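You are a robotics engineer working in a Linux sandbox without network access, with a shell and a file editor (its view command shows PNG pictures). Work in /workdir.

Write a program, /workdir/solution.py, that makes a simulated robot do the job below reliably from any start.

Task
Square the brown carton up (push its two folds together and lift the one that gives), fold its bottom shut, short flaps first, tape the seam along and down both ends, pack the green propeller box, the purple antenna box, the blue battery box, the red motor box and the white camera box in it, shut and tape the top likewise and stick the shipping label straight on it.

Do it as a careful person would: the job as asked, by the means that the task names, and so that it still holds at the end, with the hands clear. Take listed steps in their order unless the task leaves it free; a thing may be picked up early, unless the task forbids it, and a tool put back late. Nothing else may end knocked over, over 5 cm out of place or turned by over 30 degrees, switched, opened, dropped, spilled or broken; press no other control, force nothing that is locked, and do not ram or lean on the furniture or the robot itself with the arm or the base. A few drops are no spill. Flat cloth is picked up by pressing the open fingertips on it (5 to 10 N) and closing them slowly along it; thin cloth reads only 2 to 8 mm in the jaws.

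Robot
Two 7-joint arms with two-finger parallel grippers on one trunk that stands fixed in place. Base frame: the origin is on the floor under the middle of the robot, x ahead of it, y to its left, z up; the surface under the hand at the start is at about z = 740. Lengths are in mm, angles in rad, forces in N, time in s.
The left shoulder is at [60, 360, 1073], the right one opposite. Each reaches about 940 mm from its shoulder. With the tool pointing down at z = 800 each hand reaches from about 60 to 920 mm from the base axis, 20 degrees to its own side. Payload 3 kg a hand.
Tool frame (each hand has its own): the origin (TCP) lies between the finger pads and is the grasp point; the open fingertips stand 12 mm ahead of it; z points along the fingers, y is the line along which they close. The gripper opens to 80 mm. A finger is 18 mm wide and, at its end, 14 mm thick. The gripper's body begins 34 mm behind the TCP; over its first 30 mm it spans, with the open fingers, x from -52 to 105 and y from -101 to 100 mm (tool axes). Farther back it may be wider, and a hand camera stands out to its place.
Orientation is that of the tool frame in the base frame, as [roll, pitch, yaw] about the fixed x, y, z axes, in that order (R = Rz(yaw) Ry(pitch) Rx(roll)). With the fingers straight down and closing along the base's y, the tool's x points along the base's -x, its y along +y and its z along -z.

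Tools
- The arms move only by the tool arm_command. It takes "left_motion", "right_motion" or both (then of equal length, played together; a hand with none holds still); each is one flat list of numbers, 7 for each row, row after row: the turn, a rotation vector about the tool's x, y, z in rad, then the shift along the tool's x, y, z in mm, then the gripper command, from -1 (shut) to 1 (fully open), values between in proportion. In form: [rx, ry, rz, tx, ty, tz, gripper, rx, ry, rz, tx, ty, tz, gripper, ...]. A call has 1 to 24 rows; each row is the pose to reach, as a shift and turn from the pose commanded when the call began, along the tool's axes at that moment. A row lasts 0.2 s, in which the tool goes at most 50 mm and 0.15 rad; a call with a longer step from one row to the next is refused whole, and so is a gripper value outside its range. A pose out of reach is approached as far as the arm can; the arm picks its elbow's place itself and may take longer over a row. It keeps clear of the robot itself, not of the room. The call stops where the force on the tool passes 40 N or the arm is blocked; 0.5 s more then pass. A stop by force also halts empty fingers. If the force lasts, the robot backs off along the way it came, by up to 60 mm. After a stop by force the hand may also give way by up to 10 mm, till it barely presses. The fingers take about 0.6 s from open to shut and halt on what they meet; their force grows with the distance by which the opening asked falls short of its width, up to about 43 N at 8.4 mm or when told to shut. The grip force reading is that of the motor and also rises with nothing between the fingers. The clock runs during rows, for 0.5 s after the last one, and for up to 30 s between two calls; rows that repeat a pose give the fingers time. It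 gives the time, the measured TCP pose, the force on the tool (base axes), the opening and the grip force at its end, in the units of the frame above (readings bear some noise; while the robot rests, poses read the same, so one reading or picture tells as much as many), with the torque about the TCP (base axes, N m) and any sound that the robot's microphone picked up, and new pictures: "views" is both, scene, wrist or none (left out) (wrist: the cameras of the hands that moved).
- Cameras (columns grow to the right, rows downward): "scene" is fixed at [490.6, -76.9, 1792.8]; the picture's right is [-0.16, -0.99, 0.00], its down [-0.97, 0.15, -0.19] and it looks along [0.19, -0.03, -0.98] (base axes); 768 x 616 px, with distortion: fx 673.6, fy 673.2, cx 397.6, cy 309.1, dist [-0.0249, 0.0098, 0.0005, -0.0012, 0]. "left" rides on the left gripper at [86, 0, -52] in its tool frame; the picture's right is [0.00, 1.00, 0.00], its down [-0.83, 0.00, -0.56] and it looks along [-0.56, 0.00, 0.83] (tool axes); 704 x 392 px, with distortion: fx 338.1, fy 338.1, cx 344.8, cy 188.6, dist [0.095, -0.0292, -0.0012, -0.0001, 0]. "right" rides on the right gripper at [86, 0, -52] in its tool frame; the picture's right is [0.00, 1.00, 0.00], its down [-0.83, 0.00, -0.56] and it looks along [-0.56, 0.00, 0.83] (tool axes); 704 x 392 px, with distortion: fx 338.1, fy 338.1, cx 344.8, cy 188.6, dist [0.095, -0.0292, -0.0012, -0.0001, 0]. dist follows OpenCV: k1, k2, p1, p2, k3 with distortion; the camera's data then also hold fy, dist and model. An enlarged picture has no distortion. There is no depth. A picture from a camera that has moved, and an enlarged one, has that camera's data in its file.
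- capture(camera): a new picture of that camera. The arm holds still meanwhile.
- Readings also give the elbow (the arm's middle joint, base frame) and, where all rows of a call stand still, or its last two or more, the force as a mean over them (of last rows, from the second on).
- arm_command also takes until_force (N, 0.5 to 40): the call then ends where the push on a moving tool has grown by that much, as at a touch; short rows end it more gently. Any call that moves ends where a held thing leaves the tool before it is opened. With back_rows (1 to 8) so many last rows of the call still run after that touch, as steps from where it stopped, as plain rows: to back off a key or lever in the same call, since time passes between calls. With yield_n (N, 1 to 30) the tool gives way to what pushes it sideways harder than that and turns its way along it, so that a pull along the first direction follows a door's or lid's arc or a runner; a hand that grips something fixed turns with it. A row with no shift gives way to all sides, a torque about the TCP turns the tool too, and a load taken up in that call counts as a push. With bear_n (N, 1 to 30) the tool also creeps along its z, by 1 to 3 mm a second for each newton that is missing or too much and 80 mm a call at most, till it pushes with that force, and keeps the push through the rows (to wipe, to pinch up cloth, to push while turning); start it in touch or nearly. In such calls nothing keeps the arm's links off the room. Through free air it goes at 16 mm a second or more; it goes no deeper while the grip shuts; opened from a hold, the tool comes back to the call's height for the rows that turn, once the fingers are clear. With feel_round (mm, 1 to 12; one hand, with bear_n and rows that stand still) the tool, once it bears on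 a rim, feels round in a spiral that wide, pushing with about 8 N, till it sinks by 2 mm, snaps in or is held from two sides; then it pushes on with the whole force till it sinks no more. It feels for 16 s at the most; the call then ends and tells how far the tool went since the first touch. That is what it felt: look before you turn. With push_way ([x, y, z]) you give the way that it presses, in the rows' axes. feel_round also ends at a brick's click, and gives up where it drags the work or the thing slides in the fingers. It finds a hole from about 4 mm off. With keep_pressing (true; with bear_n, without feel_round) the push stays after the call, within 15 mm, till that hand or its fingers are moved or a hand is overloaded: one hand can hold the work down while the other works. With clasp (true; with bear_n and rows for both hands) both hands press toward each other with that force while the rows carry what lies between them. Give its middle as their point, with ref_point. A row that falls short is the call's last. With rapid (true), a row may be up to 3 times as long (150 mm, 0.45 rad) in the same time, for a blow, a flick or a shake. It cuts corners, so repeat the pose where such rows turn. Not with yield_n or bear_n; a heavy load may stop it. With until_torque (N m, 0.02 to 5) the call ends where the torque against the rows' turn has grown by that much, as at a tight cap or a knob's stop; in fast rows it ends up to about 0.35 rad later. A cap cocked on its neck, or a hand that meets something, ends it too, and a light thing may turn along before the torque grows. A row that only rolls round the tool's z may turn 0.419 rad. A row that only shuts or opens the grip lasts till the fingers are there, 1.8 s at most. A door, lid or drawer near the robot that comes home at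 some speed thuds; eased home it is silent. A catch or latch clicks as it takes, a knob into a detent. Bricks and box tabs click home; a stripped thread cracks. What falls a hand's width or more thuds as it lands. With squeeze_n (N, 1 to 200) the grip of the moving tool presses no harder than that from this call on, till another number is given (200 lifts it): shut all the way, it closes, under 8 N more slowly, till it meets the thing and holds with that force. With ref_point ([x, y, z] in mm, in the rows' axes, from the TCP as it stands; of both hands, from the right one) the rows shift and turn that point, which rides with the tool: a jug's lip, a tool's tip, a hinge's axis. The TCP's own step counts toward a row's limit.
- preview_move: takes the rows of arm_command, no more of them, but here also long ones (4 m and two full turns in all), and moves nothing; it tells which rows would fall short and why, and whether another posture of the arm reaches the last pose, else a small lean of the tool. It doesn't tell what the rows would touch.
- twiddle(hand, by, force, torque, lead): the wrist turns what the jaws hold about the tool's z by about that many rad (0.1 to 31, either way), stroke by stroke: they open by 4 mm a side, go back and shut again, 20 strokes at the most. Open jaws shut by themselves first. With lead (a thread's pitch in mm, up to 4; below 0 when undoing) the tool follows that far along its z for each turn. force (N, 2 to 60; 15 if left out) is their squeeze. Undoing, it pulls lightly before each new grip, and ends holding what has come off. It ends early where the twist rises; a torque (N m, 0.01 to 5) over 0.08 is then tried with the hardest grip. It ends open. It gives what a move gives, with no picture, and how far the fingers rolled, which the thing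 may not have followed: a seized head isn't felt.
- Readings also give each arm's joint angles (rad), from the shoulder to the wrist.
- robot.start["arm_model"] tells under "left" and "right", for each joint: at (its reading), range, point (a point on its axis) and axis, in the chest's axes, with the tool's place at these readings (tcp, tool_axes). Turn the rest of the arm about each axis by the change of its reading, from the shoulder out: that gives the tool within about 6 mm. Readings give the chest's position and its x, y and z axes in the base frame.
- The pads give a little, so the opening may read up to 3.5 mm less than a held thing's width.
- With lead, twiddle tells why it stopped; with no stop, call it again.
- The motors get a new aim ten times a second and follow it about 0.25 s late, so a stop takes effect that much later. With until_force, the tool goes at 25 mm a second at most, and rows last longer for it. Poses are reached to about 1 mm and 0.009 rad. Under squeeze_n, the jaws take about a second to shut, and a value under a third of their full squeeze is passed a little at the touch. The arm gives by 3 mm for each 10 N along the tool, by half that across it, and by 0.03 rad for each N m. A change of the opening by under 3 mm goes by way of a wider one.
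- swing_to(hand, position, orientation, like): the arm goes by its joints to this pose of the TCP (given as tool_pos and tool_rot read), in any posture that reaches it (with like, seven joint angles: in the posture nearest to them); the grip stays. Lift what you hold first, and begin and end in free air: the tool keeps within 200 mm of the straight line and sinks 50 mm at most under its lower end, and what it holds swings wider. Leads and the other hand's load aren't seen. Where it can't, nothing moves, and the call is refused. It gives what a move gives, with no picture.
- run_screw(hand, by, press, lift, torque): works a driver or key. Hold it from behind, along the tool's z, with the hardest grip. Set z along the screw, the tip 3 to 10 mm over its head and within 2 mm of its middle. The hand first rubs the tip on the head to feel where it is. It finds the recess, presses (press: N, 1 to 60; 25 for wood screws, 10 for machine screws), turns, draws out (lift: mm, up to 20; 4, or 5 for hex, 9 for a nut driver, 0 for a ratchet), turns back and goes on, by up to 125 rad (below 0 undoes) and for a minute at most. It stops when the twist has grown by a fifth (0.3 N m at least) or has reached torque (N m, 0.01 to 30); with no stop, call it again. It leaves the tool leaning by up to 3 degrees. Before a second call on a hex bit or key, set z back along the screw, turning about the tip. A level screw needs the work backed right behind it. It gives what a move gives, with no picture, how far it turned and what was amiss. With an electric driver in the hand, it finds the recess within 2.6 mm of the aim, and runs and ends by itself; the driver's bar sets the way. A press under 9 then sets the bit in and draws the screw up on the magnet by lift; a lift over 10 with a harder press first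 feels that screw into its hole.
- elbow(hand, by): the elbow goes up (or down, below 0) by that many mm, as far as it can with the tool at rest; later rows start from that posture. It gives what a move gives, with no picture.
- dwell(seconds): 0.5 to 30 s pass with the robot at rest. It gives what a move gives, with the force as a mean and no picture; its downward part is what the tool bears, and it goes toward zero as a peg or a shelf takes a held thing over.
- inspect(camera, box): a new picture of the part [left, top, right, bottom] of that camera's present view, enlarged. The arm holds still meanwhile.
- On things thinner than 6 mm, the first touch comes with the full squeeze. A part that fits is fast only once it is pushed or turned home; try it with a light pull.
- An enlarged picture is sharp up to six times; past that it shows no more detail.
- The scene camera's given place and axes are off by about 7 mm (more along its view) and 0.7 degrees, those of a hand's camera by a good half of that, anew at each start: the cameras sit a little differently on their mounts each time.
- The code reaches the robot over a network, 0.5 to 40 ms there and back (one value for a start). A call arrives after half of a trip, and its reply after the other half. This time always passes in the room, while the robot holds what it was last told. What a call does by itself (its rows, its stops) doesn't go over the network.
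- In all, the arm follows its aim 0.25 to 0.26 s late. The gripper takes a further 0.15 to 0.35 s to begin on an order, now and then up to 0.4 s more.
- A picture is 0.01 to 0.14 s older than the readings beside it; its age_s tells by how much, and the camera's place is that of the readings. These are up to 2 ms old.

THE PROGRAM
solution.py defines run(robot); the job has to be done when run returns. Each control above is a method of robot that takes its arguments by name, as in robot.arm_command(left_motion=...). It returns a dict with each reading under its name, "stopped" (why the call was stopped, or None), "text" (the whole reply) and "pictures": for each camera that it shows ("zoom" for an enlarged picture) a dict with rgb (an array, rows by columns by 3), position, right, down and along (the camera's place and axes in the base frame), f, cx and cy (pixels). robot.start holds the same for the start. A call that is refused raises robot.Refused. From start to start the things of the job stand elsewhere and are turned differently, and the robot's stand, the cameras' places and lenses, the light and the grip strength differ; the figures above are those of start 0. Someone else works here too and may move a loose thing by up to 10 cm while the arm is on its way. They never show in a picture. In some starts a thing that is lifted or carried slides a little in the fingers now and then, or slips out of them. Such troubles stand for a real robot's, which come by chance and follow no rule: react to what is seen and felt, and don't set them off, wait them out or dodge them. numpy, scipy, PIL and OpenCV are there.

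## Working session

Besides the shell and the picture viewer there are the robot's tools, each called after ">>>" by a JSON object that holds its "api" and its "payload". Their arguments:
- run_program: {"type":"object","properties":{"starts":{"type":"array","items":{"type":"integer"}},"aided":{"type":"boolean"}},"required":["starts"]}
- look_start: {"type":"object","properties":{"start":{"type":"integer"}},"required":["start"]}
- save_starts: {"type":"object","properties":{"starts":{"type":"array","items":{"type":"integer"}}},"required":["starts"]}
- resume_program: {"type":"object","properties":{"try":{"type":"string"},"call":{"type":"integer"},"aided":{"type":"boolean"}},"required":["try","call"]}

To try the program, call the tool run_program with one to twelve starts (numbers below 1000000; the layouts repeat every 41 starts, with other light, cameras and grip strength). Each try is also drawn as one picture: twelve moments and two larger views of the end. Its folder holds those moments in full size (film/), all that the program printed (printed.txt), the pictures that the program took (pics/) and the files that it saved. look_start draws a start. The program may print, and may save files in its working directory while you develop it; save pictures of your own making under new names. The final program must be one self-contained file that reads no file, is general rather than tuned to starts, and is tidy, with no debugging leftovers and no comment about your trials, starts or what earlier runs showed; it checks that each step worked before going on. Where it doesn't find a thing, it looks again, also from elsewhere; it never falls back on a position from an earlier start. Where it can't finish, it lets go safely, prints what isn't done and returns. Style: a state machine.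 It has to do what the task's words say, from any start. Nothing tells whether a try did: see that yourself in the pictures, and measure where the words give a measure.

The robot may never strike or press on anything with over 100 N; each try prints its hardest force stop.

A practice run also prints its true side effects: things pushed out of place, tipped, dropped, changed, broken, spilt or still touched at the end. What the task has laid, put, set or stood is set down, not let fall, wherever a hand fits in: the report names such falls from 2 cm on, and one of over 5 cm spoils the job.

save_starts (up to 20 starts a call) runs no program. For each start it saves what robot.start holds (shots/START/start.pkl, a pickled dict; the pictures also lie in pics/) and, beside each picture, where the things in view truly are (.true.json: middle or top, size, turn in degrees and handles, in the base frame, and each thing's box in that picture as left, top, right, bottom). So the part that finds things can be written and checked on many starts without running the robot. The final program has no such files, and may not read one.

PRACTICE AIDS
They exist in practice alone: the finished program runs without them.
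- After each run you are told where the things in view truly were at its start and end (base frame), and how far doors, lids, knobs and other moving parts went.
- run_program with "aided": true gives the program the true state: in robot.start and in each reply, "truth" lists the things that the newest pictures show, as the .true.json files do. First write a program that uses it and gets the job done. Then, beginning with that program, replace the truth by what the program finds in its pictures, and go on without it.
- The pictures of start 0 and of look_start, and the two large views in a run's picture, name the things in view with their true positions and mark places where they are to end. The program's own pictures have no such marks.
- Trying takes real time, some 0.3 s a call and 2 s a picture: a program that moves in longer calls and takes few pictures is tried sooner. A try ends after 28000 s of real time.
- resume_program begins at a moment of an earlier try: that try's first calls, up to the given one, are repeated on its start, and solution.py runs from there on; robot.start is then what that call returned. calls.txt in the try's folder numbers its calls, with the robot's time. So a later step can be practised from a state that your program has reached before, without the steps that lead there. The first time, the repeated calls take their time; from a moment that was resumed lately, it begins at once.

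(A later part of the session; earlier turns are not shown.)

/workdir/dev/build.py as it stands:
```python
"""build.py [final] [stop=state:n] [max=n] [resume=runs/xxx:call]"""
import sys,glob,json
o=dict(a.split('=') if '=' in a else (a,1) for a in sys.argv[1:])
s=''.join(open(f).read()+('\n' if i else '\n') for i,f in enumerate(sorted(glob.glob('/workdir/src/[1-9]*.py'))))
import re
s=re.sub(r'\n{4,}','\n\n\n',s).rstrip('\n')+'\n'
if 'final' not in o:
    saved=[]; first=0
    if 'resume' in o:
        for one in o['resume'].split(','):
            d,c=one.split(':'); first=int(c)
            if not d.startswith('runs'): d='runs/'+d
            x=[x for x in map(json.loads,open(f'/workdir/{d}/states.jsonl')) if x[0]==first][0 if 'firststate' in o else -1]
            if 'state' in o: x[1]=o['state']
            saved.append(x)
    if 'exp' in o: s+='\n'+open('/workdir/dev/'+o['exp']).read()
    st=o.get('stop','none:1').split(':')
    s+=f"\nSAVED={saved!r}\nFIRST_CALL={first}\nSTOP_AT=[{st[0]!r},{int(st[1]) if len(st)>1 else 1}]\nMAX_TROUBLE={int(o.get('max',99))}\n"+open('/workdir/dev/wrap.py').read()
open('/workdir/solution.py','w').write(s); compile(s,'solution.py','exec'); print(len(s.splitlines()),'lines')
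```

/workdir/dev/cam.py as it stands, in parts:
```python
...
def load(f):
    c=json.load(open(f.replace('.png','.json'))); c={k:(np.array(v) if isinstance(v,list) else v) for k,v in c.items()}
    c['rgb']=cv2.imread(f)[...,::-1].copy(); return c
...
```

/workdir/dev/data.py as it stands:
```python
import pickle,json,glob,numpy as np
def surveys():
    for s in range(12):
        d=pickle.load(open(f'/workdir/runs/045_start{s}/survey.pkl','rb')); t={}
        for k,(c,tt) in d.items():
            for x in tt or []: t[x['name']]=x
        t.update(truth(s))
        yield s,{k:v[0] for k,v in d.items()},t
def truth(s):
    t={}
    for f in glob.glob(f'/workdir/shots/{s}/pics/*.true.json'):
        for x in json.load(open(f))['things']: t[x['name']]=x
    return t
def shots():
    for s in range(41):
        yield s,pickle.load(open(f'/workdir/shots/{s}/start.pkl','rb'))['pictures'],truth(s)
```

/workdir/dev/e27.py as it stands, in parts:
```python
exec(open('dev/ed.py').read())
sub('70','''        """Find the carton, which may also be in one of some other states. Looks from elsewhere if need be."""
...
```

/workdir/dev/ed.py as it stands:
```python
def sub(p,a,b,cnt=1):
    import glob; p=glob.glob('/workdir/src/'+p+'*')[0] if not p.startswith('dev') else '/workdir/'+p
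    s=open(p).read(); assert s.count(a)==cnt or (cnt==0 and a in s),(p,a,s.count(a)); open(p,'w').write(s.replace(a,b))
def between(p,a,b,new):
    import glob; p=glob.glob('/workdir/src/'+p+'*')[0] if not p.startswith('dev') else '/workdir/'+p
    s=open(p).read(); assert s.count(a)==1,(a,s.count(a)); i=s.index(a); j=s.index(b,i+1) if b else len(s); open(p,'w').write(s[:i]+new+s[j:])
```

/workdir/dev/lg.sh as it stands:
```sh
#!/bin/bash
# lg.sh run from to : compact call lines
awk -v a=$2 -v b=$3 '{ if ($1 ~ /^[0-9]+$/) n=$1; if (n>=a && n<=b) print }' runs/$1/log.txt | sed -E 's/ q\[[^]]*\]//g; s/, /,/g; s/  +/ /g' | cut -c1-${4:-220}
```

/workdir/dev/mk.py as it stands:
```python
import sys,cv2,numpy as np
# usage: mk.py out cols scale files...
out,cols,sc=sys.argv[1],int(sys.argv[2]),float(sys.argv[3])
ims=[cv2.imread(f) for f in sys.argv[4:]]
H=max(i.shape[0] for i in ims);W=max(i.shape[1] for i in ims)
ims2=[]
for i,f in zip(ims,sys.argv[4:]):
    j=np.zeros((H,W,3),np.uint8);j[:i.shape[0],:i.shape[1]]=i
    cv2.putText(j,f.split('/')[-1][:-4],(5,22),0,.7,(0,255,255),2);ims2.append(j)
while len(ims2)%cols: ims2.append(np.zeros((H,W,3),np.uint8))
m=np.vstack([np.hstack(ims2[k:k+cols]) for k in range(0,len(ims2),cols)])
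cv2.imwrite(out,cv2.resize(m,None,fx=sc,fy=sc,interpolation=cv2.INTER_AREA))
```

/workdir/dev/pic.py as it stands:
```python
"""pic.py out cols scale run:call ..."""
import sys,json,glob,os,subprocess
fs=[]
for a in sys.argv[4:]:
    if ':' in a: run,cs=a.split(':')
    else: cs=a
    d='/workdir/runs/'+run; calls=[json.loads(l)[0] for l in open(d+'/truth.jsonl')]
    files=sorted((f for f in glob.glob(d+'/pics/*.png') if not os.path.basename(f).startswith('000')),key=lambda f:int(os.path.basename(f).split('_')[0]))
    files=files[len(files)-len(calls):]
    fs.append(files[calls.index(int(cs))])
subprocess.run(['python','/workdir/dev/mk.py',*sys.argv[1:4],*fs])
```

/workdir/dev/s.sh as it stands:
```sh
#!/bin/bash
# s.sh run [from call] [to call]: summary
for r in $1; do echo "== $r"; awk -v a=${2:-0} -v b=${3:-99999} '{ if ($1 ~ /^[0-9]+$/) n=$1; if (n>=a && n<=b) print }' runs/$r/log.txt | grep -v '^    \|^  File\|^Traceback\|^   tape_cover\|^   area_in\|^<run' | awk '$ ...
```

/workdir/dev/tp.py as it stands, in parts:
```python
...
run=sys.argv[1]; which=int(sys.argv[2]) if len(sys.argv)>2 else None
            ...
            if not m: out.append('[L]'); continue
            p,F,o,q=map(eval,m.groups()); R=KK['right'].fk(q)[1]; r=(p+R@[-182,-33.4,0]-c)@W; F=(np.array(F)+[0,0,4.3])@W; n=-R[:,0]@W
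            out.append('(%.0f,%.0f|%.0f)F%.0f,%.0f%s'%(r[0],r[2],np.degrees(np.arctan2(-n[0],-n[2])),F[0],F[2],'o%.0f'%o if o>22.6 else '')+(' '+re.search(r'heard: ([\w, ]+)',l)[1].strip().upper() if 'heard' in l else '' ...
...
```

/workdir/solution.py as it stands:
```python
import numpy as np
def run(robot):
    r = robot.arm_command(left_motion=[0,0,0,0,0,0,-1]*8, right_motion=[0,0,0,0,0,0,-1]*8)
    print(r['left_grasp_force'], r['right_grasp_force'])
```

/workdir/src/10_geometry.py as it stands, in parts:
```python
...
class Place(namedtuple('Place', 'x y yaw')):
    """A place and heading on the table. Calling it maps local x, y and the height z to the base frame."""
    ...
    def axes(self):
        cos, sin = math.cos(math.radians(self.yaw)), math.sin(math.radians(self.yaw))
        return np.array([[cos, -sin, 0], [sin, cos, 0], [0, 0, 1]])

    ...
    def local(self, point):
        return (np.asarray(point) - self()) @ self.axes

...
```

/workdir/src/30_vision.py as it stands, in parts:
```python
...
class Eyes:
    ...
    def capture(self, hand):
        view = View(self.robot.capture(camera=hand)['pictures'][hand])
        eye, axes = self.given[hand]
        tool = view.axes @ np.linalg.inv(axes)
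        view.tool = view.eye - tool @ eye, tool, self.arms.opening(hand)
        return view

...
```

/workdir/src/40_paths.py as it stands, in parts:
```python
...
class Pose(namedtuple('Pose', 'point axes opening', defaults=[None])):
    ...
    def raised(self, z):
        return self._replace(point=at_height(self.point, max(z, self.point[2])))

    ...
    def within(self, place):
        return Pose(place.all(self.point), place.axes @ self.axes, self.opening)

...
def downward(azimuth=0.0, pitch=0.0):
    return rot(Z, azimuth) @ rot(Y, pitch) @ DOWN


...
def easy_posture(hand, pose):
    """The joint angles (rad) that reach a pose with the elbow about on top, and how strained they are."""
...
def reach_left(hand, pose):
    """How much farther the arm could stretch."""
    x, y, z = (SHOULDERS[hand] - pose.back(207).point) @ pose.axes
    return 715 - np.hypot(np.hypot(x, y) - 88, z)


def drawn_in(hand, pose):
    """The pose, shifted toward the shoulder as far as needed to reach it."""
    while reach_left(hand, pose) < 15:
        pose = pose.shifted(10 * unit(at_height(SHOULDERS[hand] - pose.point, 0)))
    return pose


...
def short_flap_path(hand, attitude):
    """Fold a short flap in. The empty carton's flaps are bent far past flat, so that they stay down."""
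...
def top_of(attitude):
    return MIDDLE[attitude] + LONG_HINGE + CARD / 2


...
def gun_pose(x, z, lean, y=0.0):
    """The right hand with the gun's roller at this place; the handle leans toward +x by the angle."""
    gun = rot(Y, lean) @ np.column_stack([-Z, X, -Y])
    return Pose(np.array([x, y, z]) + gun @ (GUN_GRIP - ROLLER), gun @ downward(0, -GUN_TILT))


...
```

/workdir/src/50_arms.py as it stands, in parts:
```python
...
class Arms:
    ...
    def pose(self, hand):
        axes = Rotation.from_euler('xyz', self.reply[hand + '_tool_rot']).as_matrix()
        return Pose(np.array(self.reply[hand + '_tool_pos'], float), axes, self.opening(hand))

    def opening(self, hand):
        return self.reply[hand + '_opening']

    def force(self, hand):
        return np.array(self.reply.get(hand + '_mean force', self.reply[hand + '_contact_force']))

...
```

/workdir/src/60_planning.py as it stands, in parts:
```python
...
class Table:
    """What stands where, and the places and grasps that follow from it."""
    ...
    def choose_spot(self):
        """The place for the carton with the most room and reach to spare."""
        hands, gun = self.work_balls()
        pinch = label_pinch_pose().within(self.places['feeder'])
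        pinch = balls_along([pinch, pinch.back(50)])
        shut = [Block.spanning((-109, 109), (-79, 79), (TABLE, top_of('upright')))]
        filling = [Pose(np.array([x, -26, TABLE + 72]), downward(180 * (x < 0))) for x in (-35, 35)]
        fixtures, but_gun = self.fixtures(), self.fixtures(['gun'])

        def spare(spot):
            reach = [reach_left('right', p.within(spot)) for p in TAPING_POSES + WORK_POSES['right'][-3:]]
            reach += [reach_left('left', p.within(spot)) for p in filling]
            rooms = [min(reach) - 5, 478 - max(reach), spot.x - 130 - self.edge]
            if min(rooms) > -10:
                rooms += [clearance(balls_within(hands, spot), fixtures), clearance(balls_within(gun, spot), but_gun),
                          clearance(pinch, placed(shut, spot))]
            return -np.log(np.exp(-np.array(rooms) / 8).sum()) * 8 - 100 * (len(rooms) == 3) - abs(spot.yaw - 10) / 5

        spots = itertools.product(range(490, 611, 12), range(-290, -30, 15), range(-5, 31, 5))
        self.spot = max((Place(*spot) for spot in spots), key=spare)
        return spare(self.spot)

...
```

```bash
cd /workdir && export OMP_NUM_THREADS=1; ls dev; cat dev/mockset.py | head -50; cat dev/lib.py | head -40
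```

```text
E.pkl
base0.py
build.py
cal
cam.py
data.py
e1.py
e10.py
e11.py
e12.py
e13.py
e14.py
e15.py
e16.py
e17.py
e18.py
e19.py
e2.py
e20.py
e21.py
e22.py
e23.py
e24.py
e25.py
e26.py
e27.py
e3.py
e4.py
e5.py
e6.py
e7.py
e8.py
e9.py
ed.py
elb.py
jl.py
k1.py
k10.py
k11.py
k2.py
k3.py
k4.py
k5.py
k6.py
k7.py
k8.py
k9.py
kin.py
lay.pkl
lg.sh
lib.py
m0.png
m1.png
m2.png
m3.png
m4.png
mk.py
mock.py
mockset.py
mont.py
o1.txt
o2.txt
p1.py
p2.py
p3.py
p4.py
p5.py
pic.py
pr.sh
q.sh
rv.py
s.sh
t1.py
t2.py
t3.py
t4.py
t5.py
tab.py
tp.py
v.png
v2.png
wrap.py
import lib
L=pickle.load(open('/workdir/dev/lay.pkl','rb'))[S]
rb=R(); j=Job(rb)
if len(sys.argv)>2: j.survey()
T=j.table; T.edge=L['edge']
for k in (*T.shapes,*BOXES): T.places[k]=Place(*L[k])
j.carton=Carton('flat',Place(*L['flat'])); T.choose_spot(); j.squaring_place=T.choose_squaring_place()
real=Job.fit_carton; seen=set()
def fc(self,views,c,r):
    if c.attitude not in seen: seen.add(c.attitude); real(self,views,c,r)
    return c,.9 if c is self.carton else .5
Job.fit_carton=fc; Job.recognise=lambda s,n,v: True
packed=[]
def ai(v,n,p): return 1e4*(n in packed)
lib.area_inside=ai; lib.tape_cover=lambda *a:1; lib.find_large=lambda sh,v,p,*a: Fit(p,(),1,1,1); lib.find_near=lambda sh,v,p,*a: Fit(p,(),1,1,1)
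lib.View.colour_at=lambda *a: np.zeros(3)
st='clear'
for i in range(70):
    n,r=rb.n,rb.rows
    if st=='pack' and i and last=='pack' and rb.r['left_opening']<60: packed.append(T.loose_boxes()[0])
    last=st
    try: st=getattr(j,st)()
    except Trouble as e: print('TROUBLE',e); traceback.print_exc(); break
    print(last,rb.n-n,'calls %.0fs'%((rb.rows-r)*.2+(rb.n-n)*.5),end='; ')
    if not st: break
j.let_go(); print(j.todo, rb.n, rb.rows*.2+rb.n*.5)
import sys,glob,time,pickle,json
sys.path.insert(0,'/workdir/dev')
for _f in sorted(glob.glob('/workdir/src/[1-9]*.py')): exec(compile(open(_f).read(),_f,'exec'))
from data import *
np.set_printoptions(precision=2,suppress=True,linewidth=200)
CT=np.column_stack([[0,1,0],unit([-.827,0,-.562]),unit([-.562,0,.827])])
def draw(view,lines,im=None,col=(0,255,255),sc=2):
    if im is None: im=cv2.resize(view.rgb[...,::-1],None,fx=sc,fy=sc,interpolation=cv2.INTER_CUBIC)
    for p in view.project(np.asarray(lines).reshape(-1,3)):
        if np.abs(p).max()<5000: cv2.circle(im,tuple(((p+.5)*sc*8-4).astype(int)),8,col,-1,cv2.LINE_AA,3)
    return im
def drawfit(view,shape,place,im=None,col=(0,255,255),sc=2):
    w,s=visible_edges(view,shape,place)
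    return draw(view,place()+points_on(shape.lines,w,s)@place.axes.T,im,col,sc)
import os
def calib(s):
    f=f'/workdir/dev/cal/{s}.pkl'
    if not os.path.exists(f):
        os.makedirs('/workdir/dev/cal',exist_ok=True); d=pickle.load(open(f'/workdir/shots/{s}/start.pkl','rb')); out={}
        for h in HANDS:
            o=np.array(d[h+'_tool_pos']); R=Rotation.from_euler('xyz',d[h+'_tool_rot']).as_matrix()
            out[h]=calibrate(View(d['pictures'][h]),o,R,d[h+'_opening'])
        pickle.dump(out,open(f,'wb'))
    return pickle.load(open(f,'rb'))
def mkview(pic,s,h,op=80,cal=True):
    v=View(pic); R=v.axes@CT.T; o=v.eye-R@[86.42,-.08,-51.85]
    if cal:
        c=calib(s)[h]; v.eye=v.eye+R@c[0]; v.axes=rot(v.axes[:,2],c[1])@v.axes
    v.cover([b.carried(o,R) for b in finger_blocks(op)]); return v
def woodof(views):
    P=np.array([(x,y,TABLE) for x in range(420,800,10) for y in range(-650,300,10)],float); T=[]
    for v in views:
        i=v.index(v.project(P)); T.append(v.tones()[:,i[0],i[1]][:,v.valid[i]])
    w=np.median(np.hstack(T),axis=1)
    for v in views: v.wood=w
    return w
def sviews(s,P,cal=True):
    V={k:mkview(P[k],s,k.strip('2'),cal=cal) for k in('left','left2','right','right2')}
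    for h in HANDS: woodof([V[h],V[h+'2']])
    return V
```

```bash
cd /workdir && export OMP_NUM_THREADS=1; cat > dev/sp.py <<'E'
from lib import *
LL=pickle.load(open('/workdir/dev/lay.pkl','rb'))
for S in (map(int,sys.argv[1:]) if sys.argv[1:] else range(41)):
    L=LL[S]; T=Table(); T.edge=L['edge']
    for k in (*T.shapes,*BOXES): T.places[k]=Place(*L[k])
    sp=T.choose_spot(); s=T.spot
    lp=[p.within(s) for p in short_flap_path('left','upright')]; rp=[p.within(s) for p in short_flap_path('right','upright')]
    print(S,tuple(s),'spare %.0f'%sp,'L %.0f'%min(reach_left('left',p) for p in lp),'%.2f'%max(easy_posture('left',p)[1] for p in lp),'R %.0f'%max(reach_left('right',p) for p in rp+[rp[0].raised(HIGH-70)]),'%.2f'%max(easy_posture('right',p)[1] for p in rp),
      'tape %.0f..%.0f'%(min(reach_left('right',p.within(s)) for p in TAPING_POSES),max(reach_left('right',p.within(s)) for p in TAPING_POSES)),'%.2f'%max(easy_posture('right',p.within(s))[1] for p in TAPING_POSES))
E
time python dev/sp.py
```

```text
0 (538, -140, 30) spare -1 L 71 0.04 R 468 0.03 tape 14..461 0.06
1 (550, -185, 25) spare -2 L 21 0.04 R 474 0.03 tape 20..464 0.06
2 (538, -155, 30) spare -1 L 64 0.04 R 471 0.05 tape 17..453 0.06
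3 (550, -200, 25) spare -6 L 13 0.05 R 475 0.04 tape 21..455 0.05
4 (550, -170, 25) spare -5 L 29 0.05 R 471 0.03 tape 19..473 0.04
5 (550, -185, 25) spare -4 L 21 0.04 R 474 0.03 tape 20..464 0.06
6 (550, -185, 25) spare -1 L 21 0.04 R 474 0.03 tape 20..464 0.06
7 (538, -140, 30) spare 1 L 71 0.04 R 468 0.03 tape 14..461 0.06
8 (550, -215, 20) spare -13 L -13 0.79 R 486 0.04 tape 33..483 0.06
9 (538, -155, 30) spare -0 L 64 0.04 R 471 0.05 tape 17..453 0.06
10 (538, -140, 30) spare -1 L 71 0.04 R 468 0.03 tape 14..461 0.06
11 (538, -185, 30) spare -6 L 48 0.05 R 475 0.04 tape 20..436 0.06
12 (538, -140, 30) spare 1 L 71 0.04 R 468 0.03 tape 14..461 0.06
13 (538, -140, 30) spare -3 L 71 0.04 R 468 0.03 tape 14..461 0.06
14 (538, -140, 30) spare 1 L 71 0.04 R 468 0.03 tape 14..461 0.06
15 (550, -185, 25) spare -5 L 21 0.04 R 474 0.03 tape 20..464 0.06
16 (538, -140, 30) spare -3 L 71 0.04 R 468 0.03 tape 14..461 0.06
17 (550, -170, 25) spare -2 L 29 0.05 R 471 0.03 tape 19..473 0.04
18 (538, -140, 30) spare -5 L 71 0.04 R 468 0.03 tape 14..461 0.06
19 (550, -185, 25) spare -5 L 21 0.04 R 474 0.03 tape 20..464 0.06
20 (550, -185, 25) spare -1 L 21 0.04 R 474 0.03 tape 20..464 0.06
21 (550, -185, 25) spare -5 L 21 0.04 R 474 0.03 tape 20..464 0.06
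22 (538, -140, 30) spare -4 L 71 0.04 R 468 0.03 tape 14..461 0.06
23 (538, -140, 30) spare -3 L 71 0.04 R 468 0.03 tape 14..461 0.06
24 (550, -185, 25) spare -4 L 21 0.04 R 474 0.03 tape 20..464 0.06
25 (538, -95, 30) spare -13 L 92 0.03 R 455 0.02 tape 6..481 0.06
26 (550, -200, 25) spare -8 L 13 0.05 R 475 0.04 tape 21..455 0.05
27 (538, -140, 30) spare -3 L 71 0.04 R 468 0.03 tape 14..461 0.06
28 (550, -185, 25) spare -2 L 21 0.04 R 474 0.03 tape 20..464 0.06
29 (550, -185, 25) spare -0 L 21 0.04 R 474 0.03 tape 20..464 0.06
30 (538, -140, 30) spare -3 L 71 0.04 R 468 0.03 tape 14..461 0.06
31 (550, -185, 25) spare -4 L 21 0.04 R 474 0.03 tape 20..464 0.06
32 (550, -185, 25) spare -1 L 21 0.04 R 474 0.03 tape 20..464 0.06
33 (550, -215, 20) spare -13 L -13 0.79 R 486 0.04 tape 33..483 0.06
34 (550, -185, 25) spare -3 L 21 0.04 R 474 0.03 tape 20..464 0.06
35 (550, -215, 25) spare -16 L 4 0.05 R 476 0.02 tape 21..445 0.06
36 (550, -215, 25) spare -9 L 4 0.05 R 476 0.02 tape 21..445 0.06
37 (550, -185, 25) spare -5 L 21 0.04 R 474 0.03 tape 20..464 0.06
38 (538, -185, 25) spare -14 L 31 0.04 R 485 0.06 tape 32..474 0.06
39 (538, -155, 30) spare -4 L 64 0.04 R 471 0.05 tape 17..453 0.06
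40 (538, -125, 30) spare -6 L 78 0.04 R 464 0.03 tape 12..469 0.05
real	0m58.781s
user	0m52.862s
sys	0m0.244s
```

```bash
cd /workdir && export OMP_NUM_THREADS=1; python - <<'E'
exec(open('dev/ed.py').read())
sub('60',"478 - max(reach)","515 - max(reach)")
sub('60',"for x in (-35, 35)]\n","for x in (-35, 35)]\n        filling += short_flap_path('left', 'upright')[:2]\n")
E
python dev/sp.py 0 3 6 8 13 21 25 32 33 35 36 38 40; grep -n 'STATE take_gun' runs/054_start3/log.txt runs/054_start6/log.txt; python dev/build.py resume=054_start32:167 stop=flip:1 max=1
```

```text
0 (514, -125, 30) spare 14 L 99 0.04 R 487 0.06 tape 35..490 0.06
3 (526, -215, 25) spare -2 L 24 0.05 R 500 0.20 tape 45..463 0.05
6 (526, -185, 30) spare 14 L 58 0.05 R 487 0.08 tape 32..445 0.04
8 (514, -215, 25) spare -1 L 34 0.05 R 512 0.32 tape 57..471 0.05
13 (538, -140, 25) spare 3 L 54 0.05 R 476 0.02 tape 27..499 0.03
21 (538, -200, 25) spare -1 L 23 0.05 R 487 0.07 tape 33..464 0.06
25 (526, -80, 30) spare -3 L 109 0.05 R 460 0.04 tape 14..497 0.06
32 (538, -170, 25) spare 8 L 39 0.05 R 483 0.05 tape 31..483 0.06
33 (514, -170, 25) spare -1 L 59 0.04 R 506 0.26 tape 54..502 0.05
35 (514, -155, 25) spare -4 L 67 0.04 R 503 0.23 tape 53..511 0.08
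36 (514, -230, 30) spare 1 L 42 0.05 R 500 0.22 tape 46..423 0.06
38 (514, -170, 25) spare -2 L 59 0.04 R 506 0.26 tape 54..502 0.05
40 (526, -125, 30) spare -0 L 89 0.04 R 476 0.04 tape 24..479 0.04
runs/054_start3/log.txt:227:STATE take_gun call 132 t 251
runs/054_start3/log.txt:645:STATE take_gun call 425 t 820
runs/054_start6/log.txt:280:STATE take_gun call 168 t 314
2230 lines
```

>>> {"api": "resume_program", "payload": {"try": "runs/054_start32", "call": 167, "aided": true}}

```text
start 32: the program ran to its end; ended at 579 s after 130 calls; force stops 0; side effects: none; picture: runs/057_start32/film.png
truly, at the start (base frame, mm): brown carton middle [674.0, -224.0, 742.0], turned -90.0 degrees; green propeller box middle [746.0, 134.0, 752.0], turned -65.0 degrees; brown carton inside top [630.0, -224.0, 818.0], turned -90.0 degrees; purple antenna box middle [889.0, -97.0, 753.0], turned 127.0 degrees; blue battery box middle [791.0, -4.0, 756.0], turned 56.0 degrees; red motor box middle [660.0, 40.0, 757.0], turned 112.0 degrees; white camera box middle [799.0, -88.0, 756.0], turned -174.0 degrees; shipping label middle [899.0, 79.0, 815.0], turned -71.0 degrees; brown carton back bottom flap middle [587.0, -374.0, 751.0], turned to 0.0 degrees (shut 90.0, open 0.0); brown carton front bottom flap middle [586.0, -224.0, 742.0], turned to 0.0 degrees (shut 90.0, open 0.0); brown carton left bottom flap middle [589.0, -194.0, 748.0], turned to 0.0 degrees (shut 90.0, open 0.0); folded orange t-shirt middle [785.0, 353.0, 792.0], turned -90.0 degrees; folded orange t-shirt middle [785.0, 348.0, 771.0], turned -89.0 degrees; brown carton back wall middle [675.0, -374.0, 751.0], turned to 178.0 degrees (shut 90.0, open 0.0); brown carton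 left wall middle [674.0, -194.0, 748.0], turned to 2.0 degrees (shut 90.0, open 0.0); folded orange t-shirt middle [785.0, 354.0, 750.0], turned -91.0 degrees
truly, at the end (base frame, mm): brown carton middle [535.0, -100.0, 866.0], turned -158.0 degrees; brown carton inside top [564.0, -171.0, 911.0], turned -158.0 degrees; purple antenna box middle [784.0, 2.0, 753.0], turned 90.0 degrees; blue battery box middle [556.0, 232.0, 756.0], turned 135.0 degrees; red motor box middle [660.0, 40.0, 757.0], turned 112.0 degrees; shipping label middle [899.0, 79.0, 815.0], turned -71.0 degrees; brown carton left bottom flap middle [624.0, -145.0, 910.0], turned to 94.2 degrees (shut 90.0, open 0.0); brown carton right bottom flap middle [498.0, -199.0, 912.0], turned to 92.6 degrees (shut 90.0, open 0.0); brown carton front bottom flap middle [549.0, -135.0, 917.0], turned to 90.4 degrees (shut 90.0, open 0.0); brown carton back bottom flap middle [573.0, -209.0, 917.0], turned to 90.2 degrees (shut 90.0, open 0.0); brown carton right wall middle [462.0, -212.0, 866.0], turned to 87.5 degrees (shut 90.0, open 0.0); brown carton left wall middle [660.0, -132.0, 866.0], turned to 87.5 degrees (shut 90.0, open 0.0); brown carton back wall middle [587.0, -244.0, 866.0], turned to 92.5 degrees (shut 90.0, open 0.0); brown carton right top flap middle [462.0, -212.0, 782.0], turned to -0.0 degrees (shut 90.0, open 0.0); brown carton left top flap middle [660.0, -132.0, 782.0], turned to 0.0 degrees (shut 90.0, open 0.0); brown carton front top flap middle [535.0, -100.0, 778.0], turned to 0.2 degrees (shut 90.0, open 0.0)
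truly, parts that move: brown carton back bottom flap turns from 90 (shut) to 0 (open) degrees: 0 at the start, 0 to 90.4 on the way, 90.2 at the end; brown carton front bottom flap turns from 90 (shut) to 0 (open) degrees: 0 at the start, 0 to 90.4 on the way, 90.4 at the end; brown carton left bottom flap turns from 90 (shut) to 0 (open) degrees: 0 at the start, 0 to 94.3 on the way, 94.2 at the end; brown carton back wall turns from 90 (shut) to 0 (open) degrees: 178 at the start, 92.5 to 178 on the way, 92.5 at the end; brown carton left wall turns from 90 (shut) to 0 (open) degrees: 2 at the start, 2 to 87.5 on the way, 87.5 at the end; brown carton right bottom flap turns from 90 (shut) to 0 (open) degrees: 92.7 at the start, 92.6 to 92.7 on the way, 92.6 at the end; brown carton right wall turns from 90 (shut) to 0 (open) degrees: 87.4 at the start, 87.4 to 87.5 on the way, 87.5 at the end; brown carton right top flap turns from 90 (shut) to 0 (open) degrees: -0 at the start, -0 to -0 on the way, -0 at the end
The tape on the bottom may have a gap.
end t 579 calls 297
```

```bash
cd /workdir && export OMP_NUM_THREADS=1; python dev/tp.py 057_start32; bash dev/s.sh 057_start32; grep 'tape_cover' runs/057_start32/log.txt | tr '\n' ' '; bash dev/lg.sh 057_start32 169 181 200 | grep -v '^ sure'; python - <<'E'
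import subprocess,re
cs=[l.split()[0] for l in open(f'runs/057_start32/log.txt') if 'capture check_tape' in l]
subprocess.run(['python','dev/pic.py','/tmp/a.png','2','1',*[f'057_start32:{c}' for c in cs]])
E
```

```text
-- inverted [ 554.6 -178.3]
(142,-49|10)F-0,0 (132,-53|10)F0,-0 (123,-53|10)F2,1 (120,-53|9)F4,-0 (121,-29|9)F5,-1 (119,-2|9)F3,-0 (96,34|2)F0,0 (94,24|3)F0,2 RIP STOP STOPPED IN ROW 6 (97,24|2)F1,7 (67,24|2)F1,12 RIP (39,24|2)F1,8 RIP (10,24|2)F1,8 RIP [L] [L] [L] (-27,22|-15)F0,10 RIP, RIP (-50,22|-30)F1,8 RIP (-79,20|-41)F-1,7 RIP, RIP (-108,18|-51)F-0,4 RIP (-138,-5|-50)F0,1 (-132,-14|-49)F-1,0 (-129,-13|-50)F-2,-0 (-127,-14|-49)F-3,0 (-124,-12|-50)F-3,1o23 RIP (-123,-37|-50)F-1,-1o23 (-120,-38|-50)F-2,-0o23 RIP (-118,-39|-50)F-2,-2o24 (-116,-39|-49)F-3,0o24 (-115,-58|-50)F-7,2o24 (-119,-52|-30)F-18,20o26 (-122,-51|-27)F-15,16o26 (-120,-49|-26)F-12,12o27 (-150,-57|-29)F0,-1o23 (-59,70|-0)F-0,-0 SNAP [L]
-- inverted [ 558.1 -174.3]
(141,-53|10)F-0,1 (133,-52|10)F-0,1 (123,-52|10)F3,1 (123,-54|9)F4,0 (122,-29|9)F3,0 (120,-0|9)F4,-0 (95,35|2)F-0,0 (94,22|3)F-0,1 RIP STOP STOPPED IN ROW 6 (95,22|2)F0,7 (69,22|2)F1,11 RIP (41,22|1)F1,9 RIP (12,21|2)F2,13 RIP [L] [L] [L] (-29,21|-14)F2,9 RIP, RIP (-56,20|-29)F1,3 RIP (-56,20|-29)F-1,7 RIP (-84,19|-41)F0,3 RIP (-83,18|-41)F-1,6 (-111,17|-51)F-1,7 RIP (-141,-6|-50)F1,-0 (-132,-12|-50)F-0,-0 (-129,-11|-50)F0,1 (-127,-10|-50)F-2,0 (-124,-9|-50)F-4,2 (-124,-36|-50)F-2,1 RIP (-122,-37|-50)F-3,0o23 (-121,-59|-50)F-3,0o23 RIP (-119,-59|-50)F-3,1o23 (-123,-52|-29)F-17,19o26 (-122,-50|-27)F-12,11o26 (-123,-48|-25)F-10,10o26 (-152,-56|-29)F0,0o23 (-61,69|-0)F-0,-1 SNAP [L]
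== 057_start32
@take_gun 169 @tape 178 @put_gun 213 @check_tape 218 @inv[560,-172.3,22.6].50 @fold_longs 223 @inv[559.8,-172,22.3].50 @take_gun 242 @tape 251 @put_gun 287 @check_tape 292 @inv[561.5,-172.7,23].51 
   tape_cover 1.00    tape_cover 0.00    tape_cover 1.00    tape_cover 1.00    tape_cover 0.85    tape_cover 0.00    tape_cover 1.00    tape_cover 1.00 170 t330 take_gun:1906>reach_for:1602>travel:1524>travel:1241>rise:1214 | (l F[-2.0,2.0,16.0]) | R [689.1,-300.3,1109.3] F[0.2,0.0,0.5] o6.1
171 t335 take_gun:1906>reach_for:1602>travel:1524>travel:1246 | (l F[-4.0,1.0,16.0]) | R [752.1,-580.1,900.6] F[-0.4,-0.3,1.2] o60.0
172 t336 elbow take_gun:1906>reach_for:1602>travel:1524>travel:1256 | (l F[-3.0,2.0,16.0]) | R [752.2,-579.4,900.4] F[0.1,1.1,-0.5] o60.0 TEXT right hand OOR: row 1
173 t336 capture take_gun:1906>reach_for:1603>find:1592>look:739>capture:732 right
 rec gun True [788.4,-551.1,11.9] err [-0.6,0.9,-0.1] cpu 0.3 true ([789.0,-552.0,769.0],12.0,0)
174 t338 take_gun:1909>pick_up:1615 | (l F[-4.0,2.0,15.0]) | R [742.6,-577.5,802.0] F[0.2,-0.1,-1.3] o60.0
175 t338 take_gun:1909>pick_up:1616 | (l F[-4.0,1.0,15.0]) | R [744.6,-578.3,793.5] F[0.0,-0.9,1.0] o60.0
176 t340 take_gun:1909>pick_up:1617 | (l F[-3.0,2.0,16.0]) | R [750.7,-577.0,770.0] F[0.2,-1.7,1.5] o60.0
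177 t342 take_gun:1909>pick_up:1619>grip:1203 | (l F[-2.0,1.0,14.0]) | R [751.1,-576.5,769.5] F[1.2,-1.8,2.8] o21.8
178 t346 take_gun:1910 | (l F[-3.0,1.0,16.0]) | R [497.4,-581.8,1107.4] F[-0.2,0.3,-3.3] o21.8
STATE tape call 178 t 346
179 t352 tape:1937 | (l F[-3.0,1.0,15.0]) | R [746.3,-110.9,1035.1] F[-0.3,0.8,-4.0] o21.8
180 t353 tape:1939 | (l F[-2.0,1.0,16.0]) | R [738.4,-110.9,1030.3] F[0.4,-0.6,-4.6] o21.8
181 t354 tape:1941>roll:1926 | (l F[-2.0,-0.0,16.0]) | R [727.7,-114.5,1030.4] F[1.9,1.3,-3.5] o21.8
```

View /tmp/a.png

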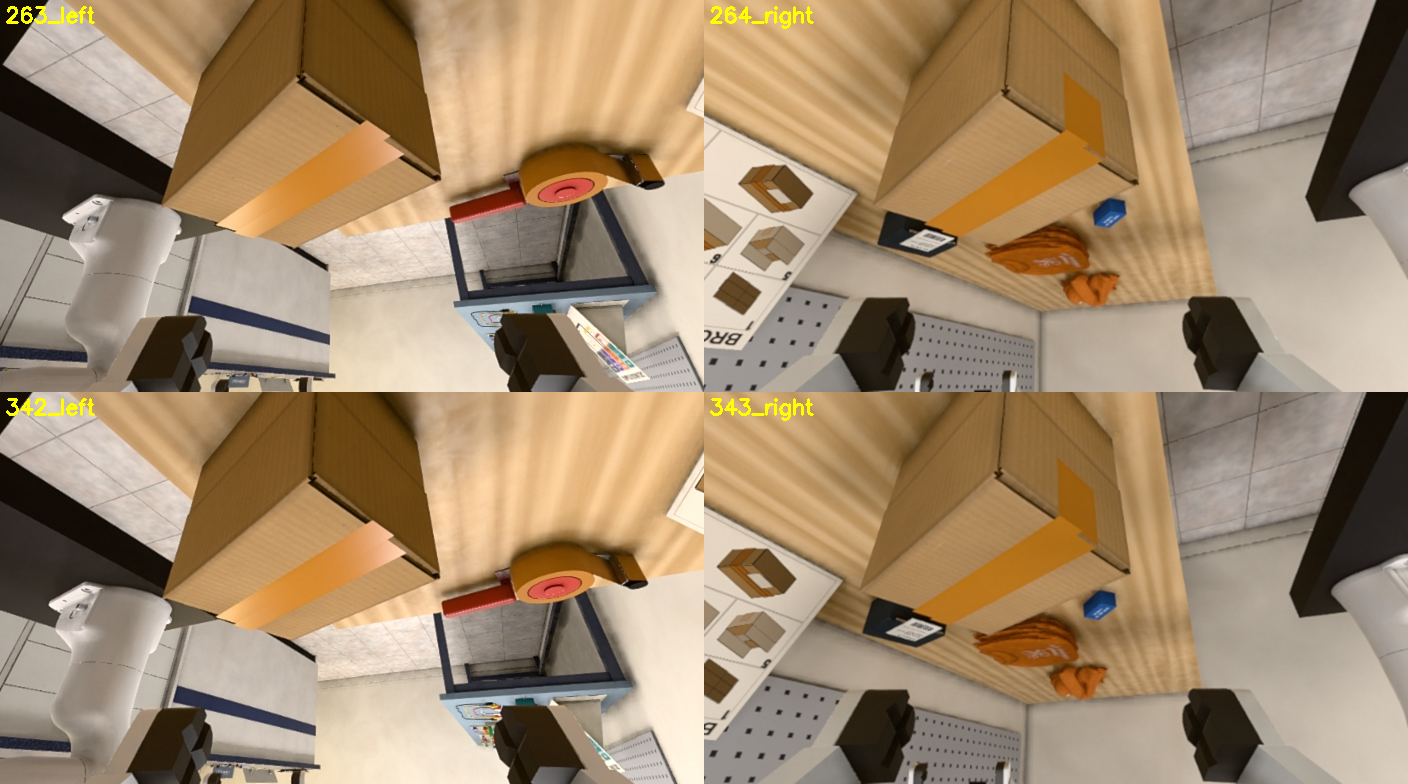

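```bash
cd /workdir && export OMP_NUM_THREADS=1; sed -i 's/r=(p+R@\[-182,-33.4,0\]-c)@W/R=R@rot(Y,18).T if int(run[:3])>56 else R; r=(p+R@[-182,-33.4,0]-c)@W/' dev/tp.py; sed -i "s/heard: (\[\\\\w, \]+)',l)\[1\].strip().upper()/heard: ([a-z, ]+)',l)[1].strip().upper()/" dev/tp.py; python dev/tp.py 057_start32 0 | cut -c1-400
cat > dev/x1.py <<'E'
def exp(self):
    arms, (attitude, place, _, _) = self.arms, self.carton
    L = place.axes[:, 0]
    def roller(x, up, lean, y=0.0): return gun_pose(x, top_of(attitude) + up, lean, y).within(place)
    def where():
        p = arms.pose('right'); g = p.axes @ downward(0, -GUN_TILT).T
        r = place.local(p.point + g @ (ROLLER - GUN_GRIP)) - top_of(attitude) * Z
        return np.round(r, 1), np.round((arms.force('right') - weight) @ place.axes, 1), np.round(np.array(arms.reply['right_torque']) @ place.axes, 2), arms.opening('right'), [l for l in arms.reply['text'].splitlines() if 'heard' in l or 'reach' in l]
    arms.go('right', drawn_in('right', roller(50, 60, 0, -150)), roller(FAR_WALL + 20, 35, 0), roller(FAR_WALL + 20, -10, 5), roller(FAR_WALL + 16, -WALL_TAPE, FAR_LEAN))
    for lean, depth in ((10, 4), (16, 4), (22, 4), (10, 8), (10, 12)):
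        arms.go('right', *[roller(FAR_WALL + 10, -WALL_TAPE, lean)] * 4)
        weight = arms.force('right')
        for up in (-62, -45, -30):
            arms.go('right', *[roller(FAR_WALL - depth, up, lean)] * 3, step=8, turn=3.5, loaded=True)
            print(lean, depth, *where())
        r = self.robot.capture(camera='scene'); print([(t['centre'], t['yaw'], t['tilt']) for t in r['truth'] if t['name'].startswith('red tape')])
        arms.go('right', roller(FAR_WALL + 10, -30, lean), loaded=True)
Job.exp = exp
E
python dev/build.py exp=x1.py resume=057_start32:178 state=exp
```

```text
-- inverted [ 554.6 -178.3]
(146,-23|10)F-0,0 (137,-27|10)F0,-0 (126,-28|10)F2,1 (124,-28|10)F4,-0 (125,-4|9)F5,-1 (123,23|9)F3,-0 (98,60|2)F0,0 (95,50|3)F0,2 RIP (98,50|2)F1,7 (68,50|2)F1,12 RIP (40,50|2)F1,8 RIP (10,50|2)F1,8 RIP [L] [L] [L] (-34,47|-15)F0,10 RIP, RIP (-63,45|-30)F1,8 RIP (-96,39|-41)F-1,7 RIP, RIP (-128,35|-51)F-0,4 RIP (-158,12|-50)F0,1 (-152,3|-49)F-1,0 (-149,3|-50)F-2,-0 (-147,3|-49)F-3,0 (-144,5|-50)F
2249 lines
```

>>> {"api": "resume_program", "payload": {"try": "runs/057_start32", "call": 178, "aided": true}}

```text
start 32: the program ran to its end; ended at 409 s after 46 calls; force stops 0; side effects: none; picture: runs/058_start32/film.png
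truly, at the start (base frame, mm): brown carton middle [674.0, -224.0, 742.0], turned -90.0 degrees; green propeller box middle [746.0, 134.0, 752.0], turned -65.0 degrees; brown carton inside top [630.0, -224.0, 818.0], turned -90.0 degrees; purple antenna box middle [889.0, -97.0, 753.0], turned 127.0 degrees; blue battery box middle [791.0, -4.0, 756.0], turned 56.0 degrees; red motor box middle [660.0, 40.0, 757.0], turned 112.0 degrees; white camera box middle [799.0, -88.0, 756.0], turned -174.0 degrees; shipping label middle [899.0, 79.0, 815.0], turned -71.0 degrees; brown carton back bottom flap middle [587.0, -374.0, 751.0], turned to 0.0 degrees (shut 90.0, open 0.0); brown carton front bottom flap middle [586.0, -224.0, 742.0], turned to 0.0 degrees (shut 90.0, open 0.0); brown carton left bottom flap middle [589.0, -194.0, 748.0], turned to 0.0 degrees (shut 90.0, open 0.0); folded orange t-shirt middle [785.0, 353.0, 792.0], turned -90.0 degrees; folded orange t-shirt middle [785.0, 348.0, 771.0], turned -89.0 degrees; brown carton back wall middle [675.0, -374.0, 751.0], turned to 178.0 degrees (shut 90.0, open 0.0); brown carton left wall middle [674.0, -194.0, 748.0], turned to 2.0 degrees (shut 90.0, open 0.0); folded orange t-shirt middle [785.0, 354.0, 750.0], turned -91.0 degrees
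truly, at the end (base frame, mm): brown carton middle [533.0, -105.0, 866.0], turned -160.0 degrees; green propeller box middle [746.0, 134.0, 752.0], turned -65.0 degrees; brown carton inside top [559.0, -177.0, 911.0], turned -160.0 degrees; purple antenna box middle [784.0, 2.0, 753.0], turned 90.0 degrees; blue battery box middle [556.0, 232.0, 756.0], turned 135.0 degrees; red motor box middle [660.0, 40.0, 757.0], turned 112.0 degrees; white camera box middle [606.0, 126.0, 756.0], turned 180.0 degrees; shipping label middle [899.0, 79.0, 815.0], turned -71.0 degrees; brown carton back bottom flap middle [569.0, -222.0, 940.0], turned to 53.3 degrees (shut 90.0, open 0.0); brown carton back wall middle [580.0, -251.0, 866.0], turned to 92.6 degrees (shut 90.0, open 0.0); brown carton right bottom flap middle [492.0, -203.0, 911.0], turned to 92.7 degrees (shut 90.0, open 0.0); folded orange t-shirt middle [785.0, 353.0, 792.0], turned -90.0 degrees; brown carton right wall middle [456.0, -215.0, 866.0], turned to 87.4 degrees (shut 90.0, open 0.0); folded orange t-shirt middle [785.0, 348.0, 771.0], turned -89.0 degrees
truly, parts that move: brown carton back bottom flap turns from 90 (shut) to 0 (open) degrees: 0 at the start, 0 to 90.4 on the way, 53.3 at the end; brown carton front bottom flap turns from 90 (shut) to 0 (open) degrees: 0 at the start, 0 to 90.4 on the way, 53.3 at the end; brown carton left bottom flap turns from 90 (shut) to 0 (open) degrees: 0 at the start, 0 to 94.3 on the way, 94.3 at the end; brown carton back wall turns from 90 (shut) to 0 (open) degrees: 178 at the start, 92.6 to 178 on the way, 92.6 at the end; brown carton left wall turns from 90 (shut) to 0 (open) degrees: 2 at the start, 2 to 87.4 on the way, 87.4 at the end; brown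 carton right bottom flap turns from 90 (shut) to 0 (open) degrees: 92.7 at the start, 92.7 to 92.7 on the way, 92.7 at the end; brown carton right wall turns from 90 (shut) to 0 (open) degrees: 87.4 at the start, 87.4 to 87.4 on the way, 87.4 at the end; brown carton right top flap turns from 90 (shut) to 0 (open) degrees: -0 at the start, -0 to -0 on the way, -0 at the end
10 4 [121.3   0.8 -63.6] [ 3.2 -0.5 -0.4] [-0.02 -0.49 -0.03] 22.0 []
10 4 [120.6   0.8 -45.4] [ 3.5 -0.7  0.4] [-0.03 -0.55 -0.06] 22.0 []
10 4 [120.6   2.3 -31.4] [ 3.4 -0.3  0.7] [-0.05 -0.55 -0.03] 22.0 []
[([734.0, -108.0, 1017.0], -161.0, 90)]
16 4 [120.    2.2 -62.8] [3.  0.1 0.1] [ 0.02 -0.59 -0.07] 22.0 []
16 4 [119.6   0.  -45.3] [ 2.1 -0.3 -0.4] [-0.06 -0.47  0.01] 22.0 []
16 4 [119.4  -0.4 -31.6] [ 1.8 -0.  -0.3] [-0.08 -0.44 -0.02] 22.0 []
[([748.0, -108.0, 1008.0], -164.0, 91)]
22 4 [120.6   0.9 -62.9] [ 2.6 -0.4  0.8] [ 0.01 -0.57 -0.08] 22.1 []
22 4 [119.2   0.9 -46.6] [ 2.3 -0.6  0.8] [-0.03 -0.57 -0.07] 22.2 []
22 4 [119.4   0.6 -30.8] [ 1.5 -0.7  1.3] [-0.06 -0.43 -0.03] 22.2 []
[([759.0, -102.0, 999.0], -161.0, 90)]
10 8 [115.5   1.8 -61.1] [4.3 0.  0.6] [ 0.03 -0.62 -0.09] 22.6 []
10 8 [114.9   0.8 -45.7] [ 3.2 -0.6  0.7] [-0.04 -0.45 -0.02] 22.5 []
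10 8 [114.8   0.8 -29.3] [ 3.9 -0.9  0.7] [-0.08 -0.54 -0.03] 22.5 []
[([731.0, -111.0, 1018.0], -163.0, 90)]
10 12 [114.8  -0.8 -63.6] [3.5 0.4 0.6] [ 0.06 -0.63 -0.06] 22.7 []
10 12 [114.1  -1.4 -47.4] [3.2 0.4 0.7] [-0.05 -0.57 -0.03] 22.8 []
10 12 [ 1.139e+02 -1.000e-01 -3.250e+01] [ 3.1 -0.1  0.1] [-0.03 -0.6  -0.01] 22.8 []
[([730.0, -113.0, 1015.0], -158.0, 90)]
Not done: tape the bottom, pack the green box, pack the purple box, pack the blue box, pack the red box, pack the white box, shut the top, tape the top, stick the label
end t 409 calls 224
```

```bash
cd /workdir && export OMP_NUM_THREADS=1; sed -i 's/R@rot(Y,18).T if/R@rot(Y,18) if/' dev/tp.py
cat > dev/x1.py <<'E'
def exp(self):
    arms, (attitude, place, _, _) = self.arms, self.carton
    L = place.axes[:, 0]
    def roller(x, up, lean, y=0.0): return gun_pose(x, top_of(attitude) + up, lean, y).within(place)
    def where():
        p = arms.pose('right'); g = p.axes @ downward(0, -GUN_TILT).T
        r = place.local(p.point + g @ (ROLLER - GUN_GRIP)) - top_of(attitude) * Z
        return np.round(r).astype(int), np.round((arms.force('right') - weight) @ place.axes, 1), np.round(np.array(arms.reply['right_torque']) @ place.axes, 2)[1], arms.opening('right'), [l for l in arms.reply['text'].splitlines() if 'heard' in l or 'reach' in l]
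    arms.go('right', drawn_in('right', roller(50, 60, 0, -150)), roller(FAR_WALL + 20, 35, 0), roller(FAR_WALL + 20, -10, 5), roller(FAR_WALL + 16, -WALL_TAPE, FAR_LEAN))
    for lean, depth, step in ((-25, 10, 8), (-12, 10, 8), (0, 10, 8), (10, 12, 45), (10, 25, 8)):
        arms.go('right', *[roller(FAR_WALL + 15, -WALL_TAPE, lean)] * 4)
        weight = arms.force('right')
        for up in (-62, -40):
            arms.go('right', *[roller(FAR_WALL - depth, up, lean)] * 3, step=step, turn=3.5, loaded=True)
            print(lean, depth, step, *where())
        arms.go('right', roller(FAR_WALL + 60, -40, lean), roller(FAR_WALL + 60, 100, 0, -100), loaded=True)
        print(*where())
        arms.go('right', roller(FAR_WALL + 20, 35, 0), roller(FAR_WALL + 20, -40, 0), loaded=True)
Job.exp = exp
E
python dev/build.py exp=x1.py resume=057_start32:178 state=exp
```

```text
2250 lines
```

>>> {"api": "resume_program", "payload": {"try": "runs/057_start32", "call": 178, "aided": true}}

```text
start 32: the program ran to its end; ended at 474 s after 66 calls; force stops 0; side effects: none; picture: runs/059_start32/film.png
truly, at the start (base frame, mm): brown carton middle [674.0, -224.0, 742.0], turned -90.0 degrees; green propeller box middle [746.0, 134.0, 752.0], turned -65.0 degrees; brown carton inside top [630.0, -224.0, 818.0], turned -90.0 degrees; purple antenna box middle [889.0, -97.0, 753.0], turned 127.0 degrees; blue battery box middle [791.0, -4.0, 756.0], turned 56.0 degrees; red motor box middle [660.0, 40.0, 757.0], turned 112.0 degrees; white camera box middle [799.0, -88.0, 756.0], turned -174.0 degrees; shipping label middle [899.0, 79.0, 815.0], turned -71.0 degrees; brown carton back bottom flap middle [587.0, -374.0, 751.0], turned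 to 0.0 degrees (shut 90.0, open 0.0); brown carton front bottom flap middle [586.0, -224.0, 742.0], turned to 0.0 degrees (shut 90.0, open 0.0); brown carton left bottom flap middle [589.0, -194.0, 748.0], turned to 0.0 degrees (shut 90.0, open 0.0); folded orange t-shirt middle [785.0, 353.0, 792.0], turned -90.0 degrees; folded orange t-shirt middle [785.0, 348.0, 771.0], turned -89.0 degrees; brown carton back wall middle [675.0, -374.0, 751.0], turned to 178.0 degrees (shut 90.0, open 0.0); brown carton left wall middle [674.0, -194.0, 748.0], turned to 2.0 degrees (shut 90.0, open 0.0); folded orange t-shirt middle [785.0, 354.0, 750.0], turned -91.0 degrees
truly, at the end (base frame, mm): brown carton middle [531.0, -102.0, 866.0], turned -160.0 degrees; green propeller box middle [746.0, 134.0, 752.0], turned -65.0 degrees; brown carton inside top [557.0, -174.0, 911.0], turned -160.0 degrees; purple antenna box middle [784.0, 2.0, 753.0], turned 90.0 degrees; blue battery box middle [556.0, 232.0, 756.0], turned 135.0 degrees; red motor box middle [660.0, 40.0, 757.0], turned 112.0 degrees; white camera box middle [606.0, 126.0, 756.0], turned 180.0 degrees; shipping label middle [899.0, 79.0, 815.0], turned -71.0 degrees; brown carton back bottom flap middle [567.0, -220.0, 940.0], turned to 53.3 degrees (shut 90.0, open 0.0); brown carton back wall middle [578.0, -249.0, 866.0], turned to 92.6 degrees (shut 90.0, open 0.0); folded orange t-shirt middle [785.0, 353.0, 792.0], turned -90.0 degrees; brown carton right bottom flap middle [490.0, -201.0, 911.0], turned to 92.7 degrees (shut 90.0, open 0.0); folded orange t-shirt middle [785.0, 348.0, 771.0], turned -89.0 degrees; brown carton right wall middle [454.0, -212.0, 866.0], turned to 87.4 degrees (shut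 90.0, open 0.0)
truly, parts that move: brown carton back bottom flap turns from 90 (shut) to 0 (open) degrees: 0 at the start, 0 to 90.4 on the way, 53.3 at the end; brown carton front bottom flap turns from 90 (shut) to 0 (open) degrees: 0 at the start, 0 to 90.4 on the way, 53.3 at the end; brown carton left bottom flap turns from 90 (shut) to 0 (open) degrees: 0 at the start, 0 to 94.3 on the way, 94.3 at the end; brown carton back wall turns from 90 (shut) to 0 (open) degrees: 178 at the start, 92.6 to 178 on the way, 92.6 at the end; brown carton left wall turns from 90 (shut) to 0 (open) degrees: 2 at the start, 2 to 87.4 on the way, 87.4 at the end; brown carton right bottom flap turns from 90 (shut) to 0 (open) degrees: 92.7 at the start, 92.7 to 92.7 on the way, 92.7 at the end; brown carton right wall turns from 90 (shut) to 0 (open) degrees: 87.4 at the start, 87.4 to 87.4 on the way, 87.4 at the end; brown carton right top flap turns from 90 (shut) to 0 (open) degrees: -0 at the start, -0 to -0 on the way, -0 at the end
-25 10 8 [117   3 -60] [5.7 0.1 0.5] -0.7 24.4 []
-25 10 8 [112   1 -39] [ 1.3 -0.5  0.3] -0.28 23.4 []
exp: the right hand fell 27 mm short
-25 10 8 [111  -3 -66] [ 0.1 -0.3  0.2] 0.0 79.9 []
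-25 10 8 [111  -2 -44] [ 0.3 -0.5  0.7] -0.02 79.9 []
exp: the right hand fell 28 mm short
-25 10 8 [110   2 -60] [ 0.2  0.1 -0.4] -0.02 79.9 []
-25 10 8 [109   2 -37] [ 0.3  0.2 -0.2] -0.02 79.9 []
[174 -89  86] [0.2 0.  0. ] -0.01 79.9 ['right hand out of reach, approached as far as the arm can: row 6 (row 6: the arm is stretched; short by 20.0 mm and 0.052 rad)']
-12 10 8 [108  -3 -59] [0.  0.2 0.4] 0.0 79.9 []
-12 10 8 [109  -3 -37] [-0.   0.1  0.4] -0.06 79.9 []
exp: the right hand fell 30 mm short
-25 10 8 [110  -1 -60] [-0.1 -0.1  0. ] 0.03 79.9 []
-25 10 8 [109   0 -38] [0.5 0.2 0.3] -0.03 79.9 []
[180 -86  82] [0.6 1.2 0. ] 0.01 79.9 ['right hand out of reach, approached as far as the arm can: row 6 (row 6: the arm is stretched; short by 25.0 mm and 0.052 rad)']
-12 10 8 [111  -2 -59] [-0.   0.1 -0.1] 0.04 79.9 []
-12 10 8 [111  -2 -36] [0.4 0.  0.1] 0.03 79.9 []
exp: the right hand fell 32 mm short
Not done: tape the bottom, pack the green box, pack the purple box, pack the blue box, pack the red box, pack the white box, shut the top, tape the top, stick the label
end t 474 calls 244
```

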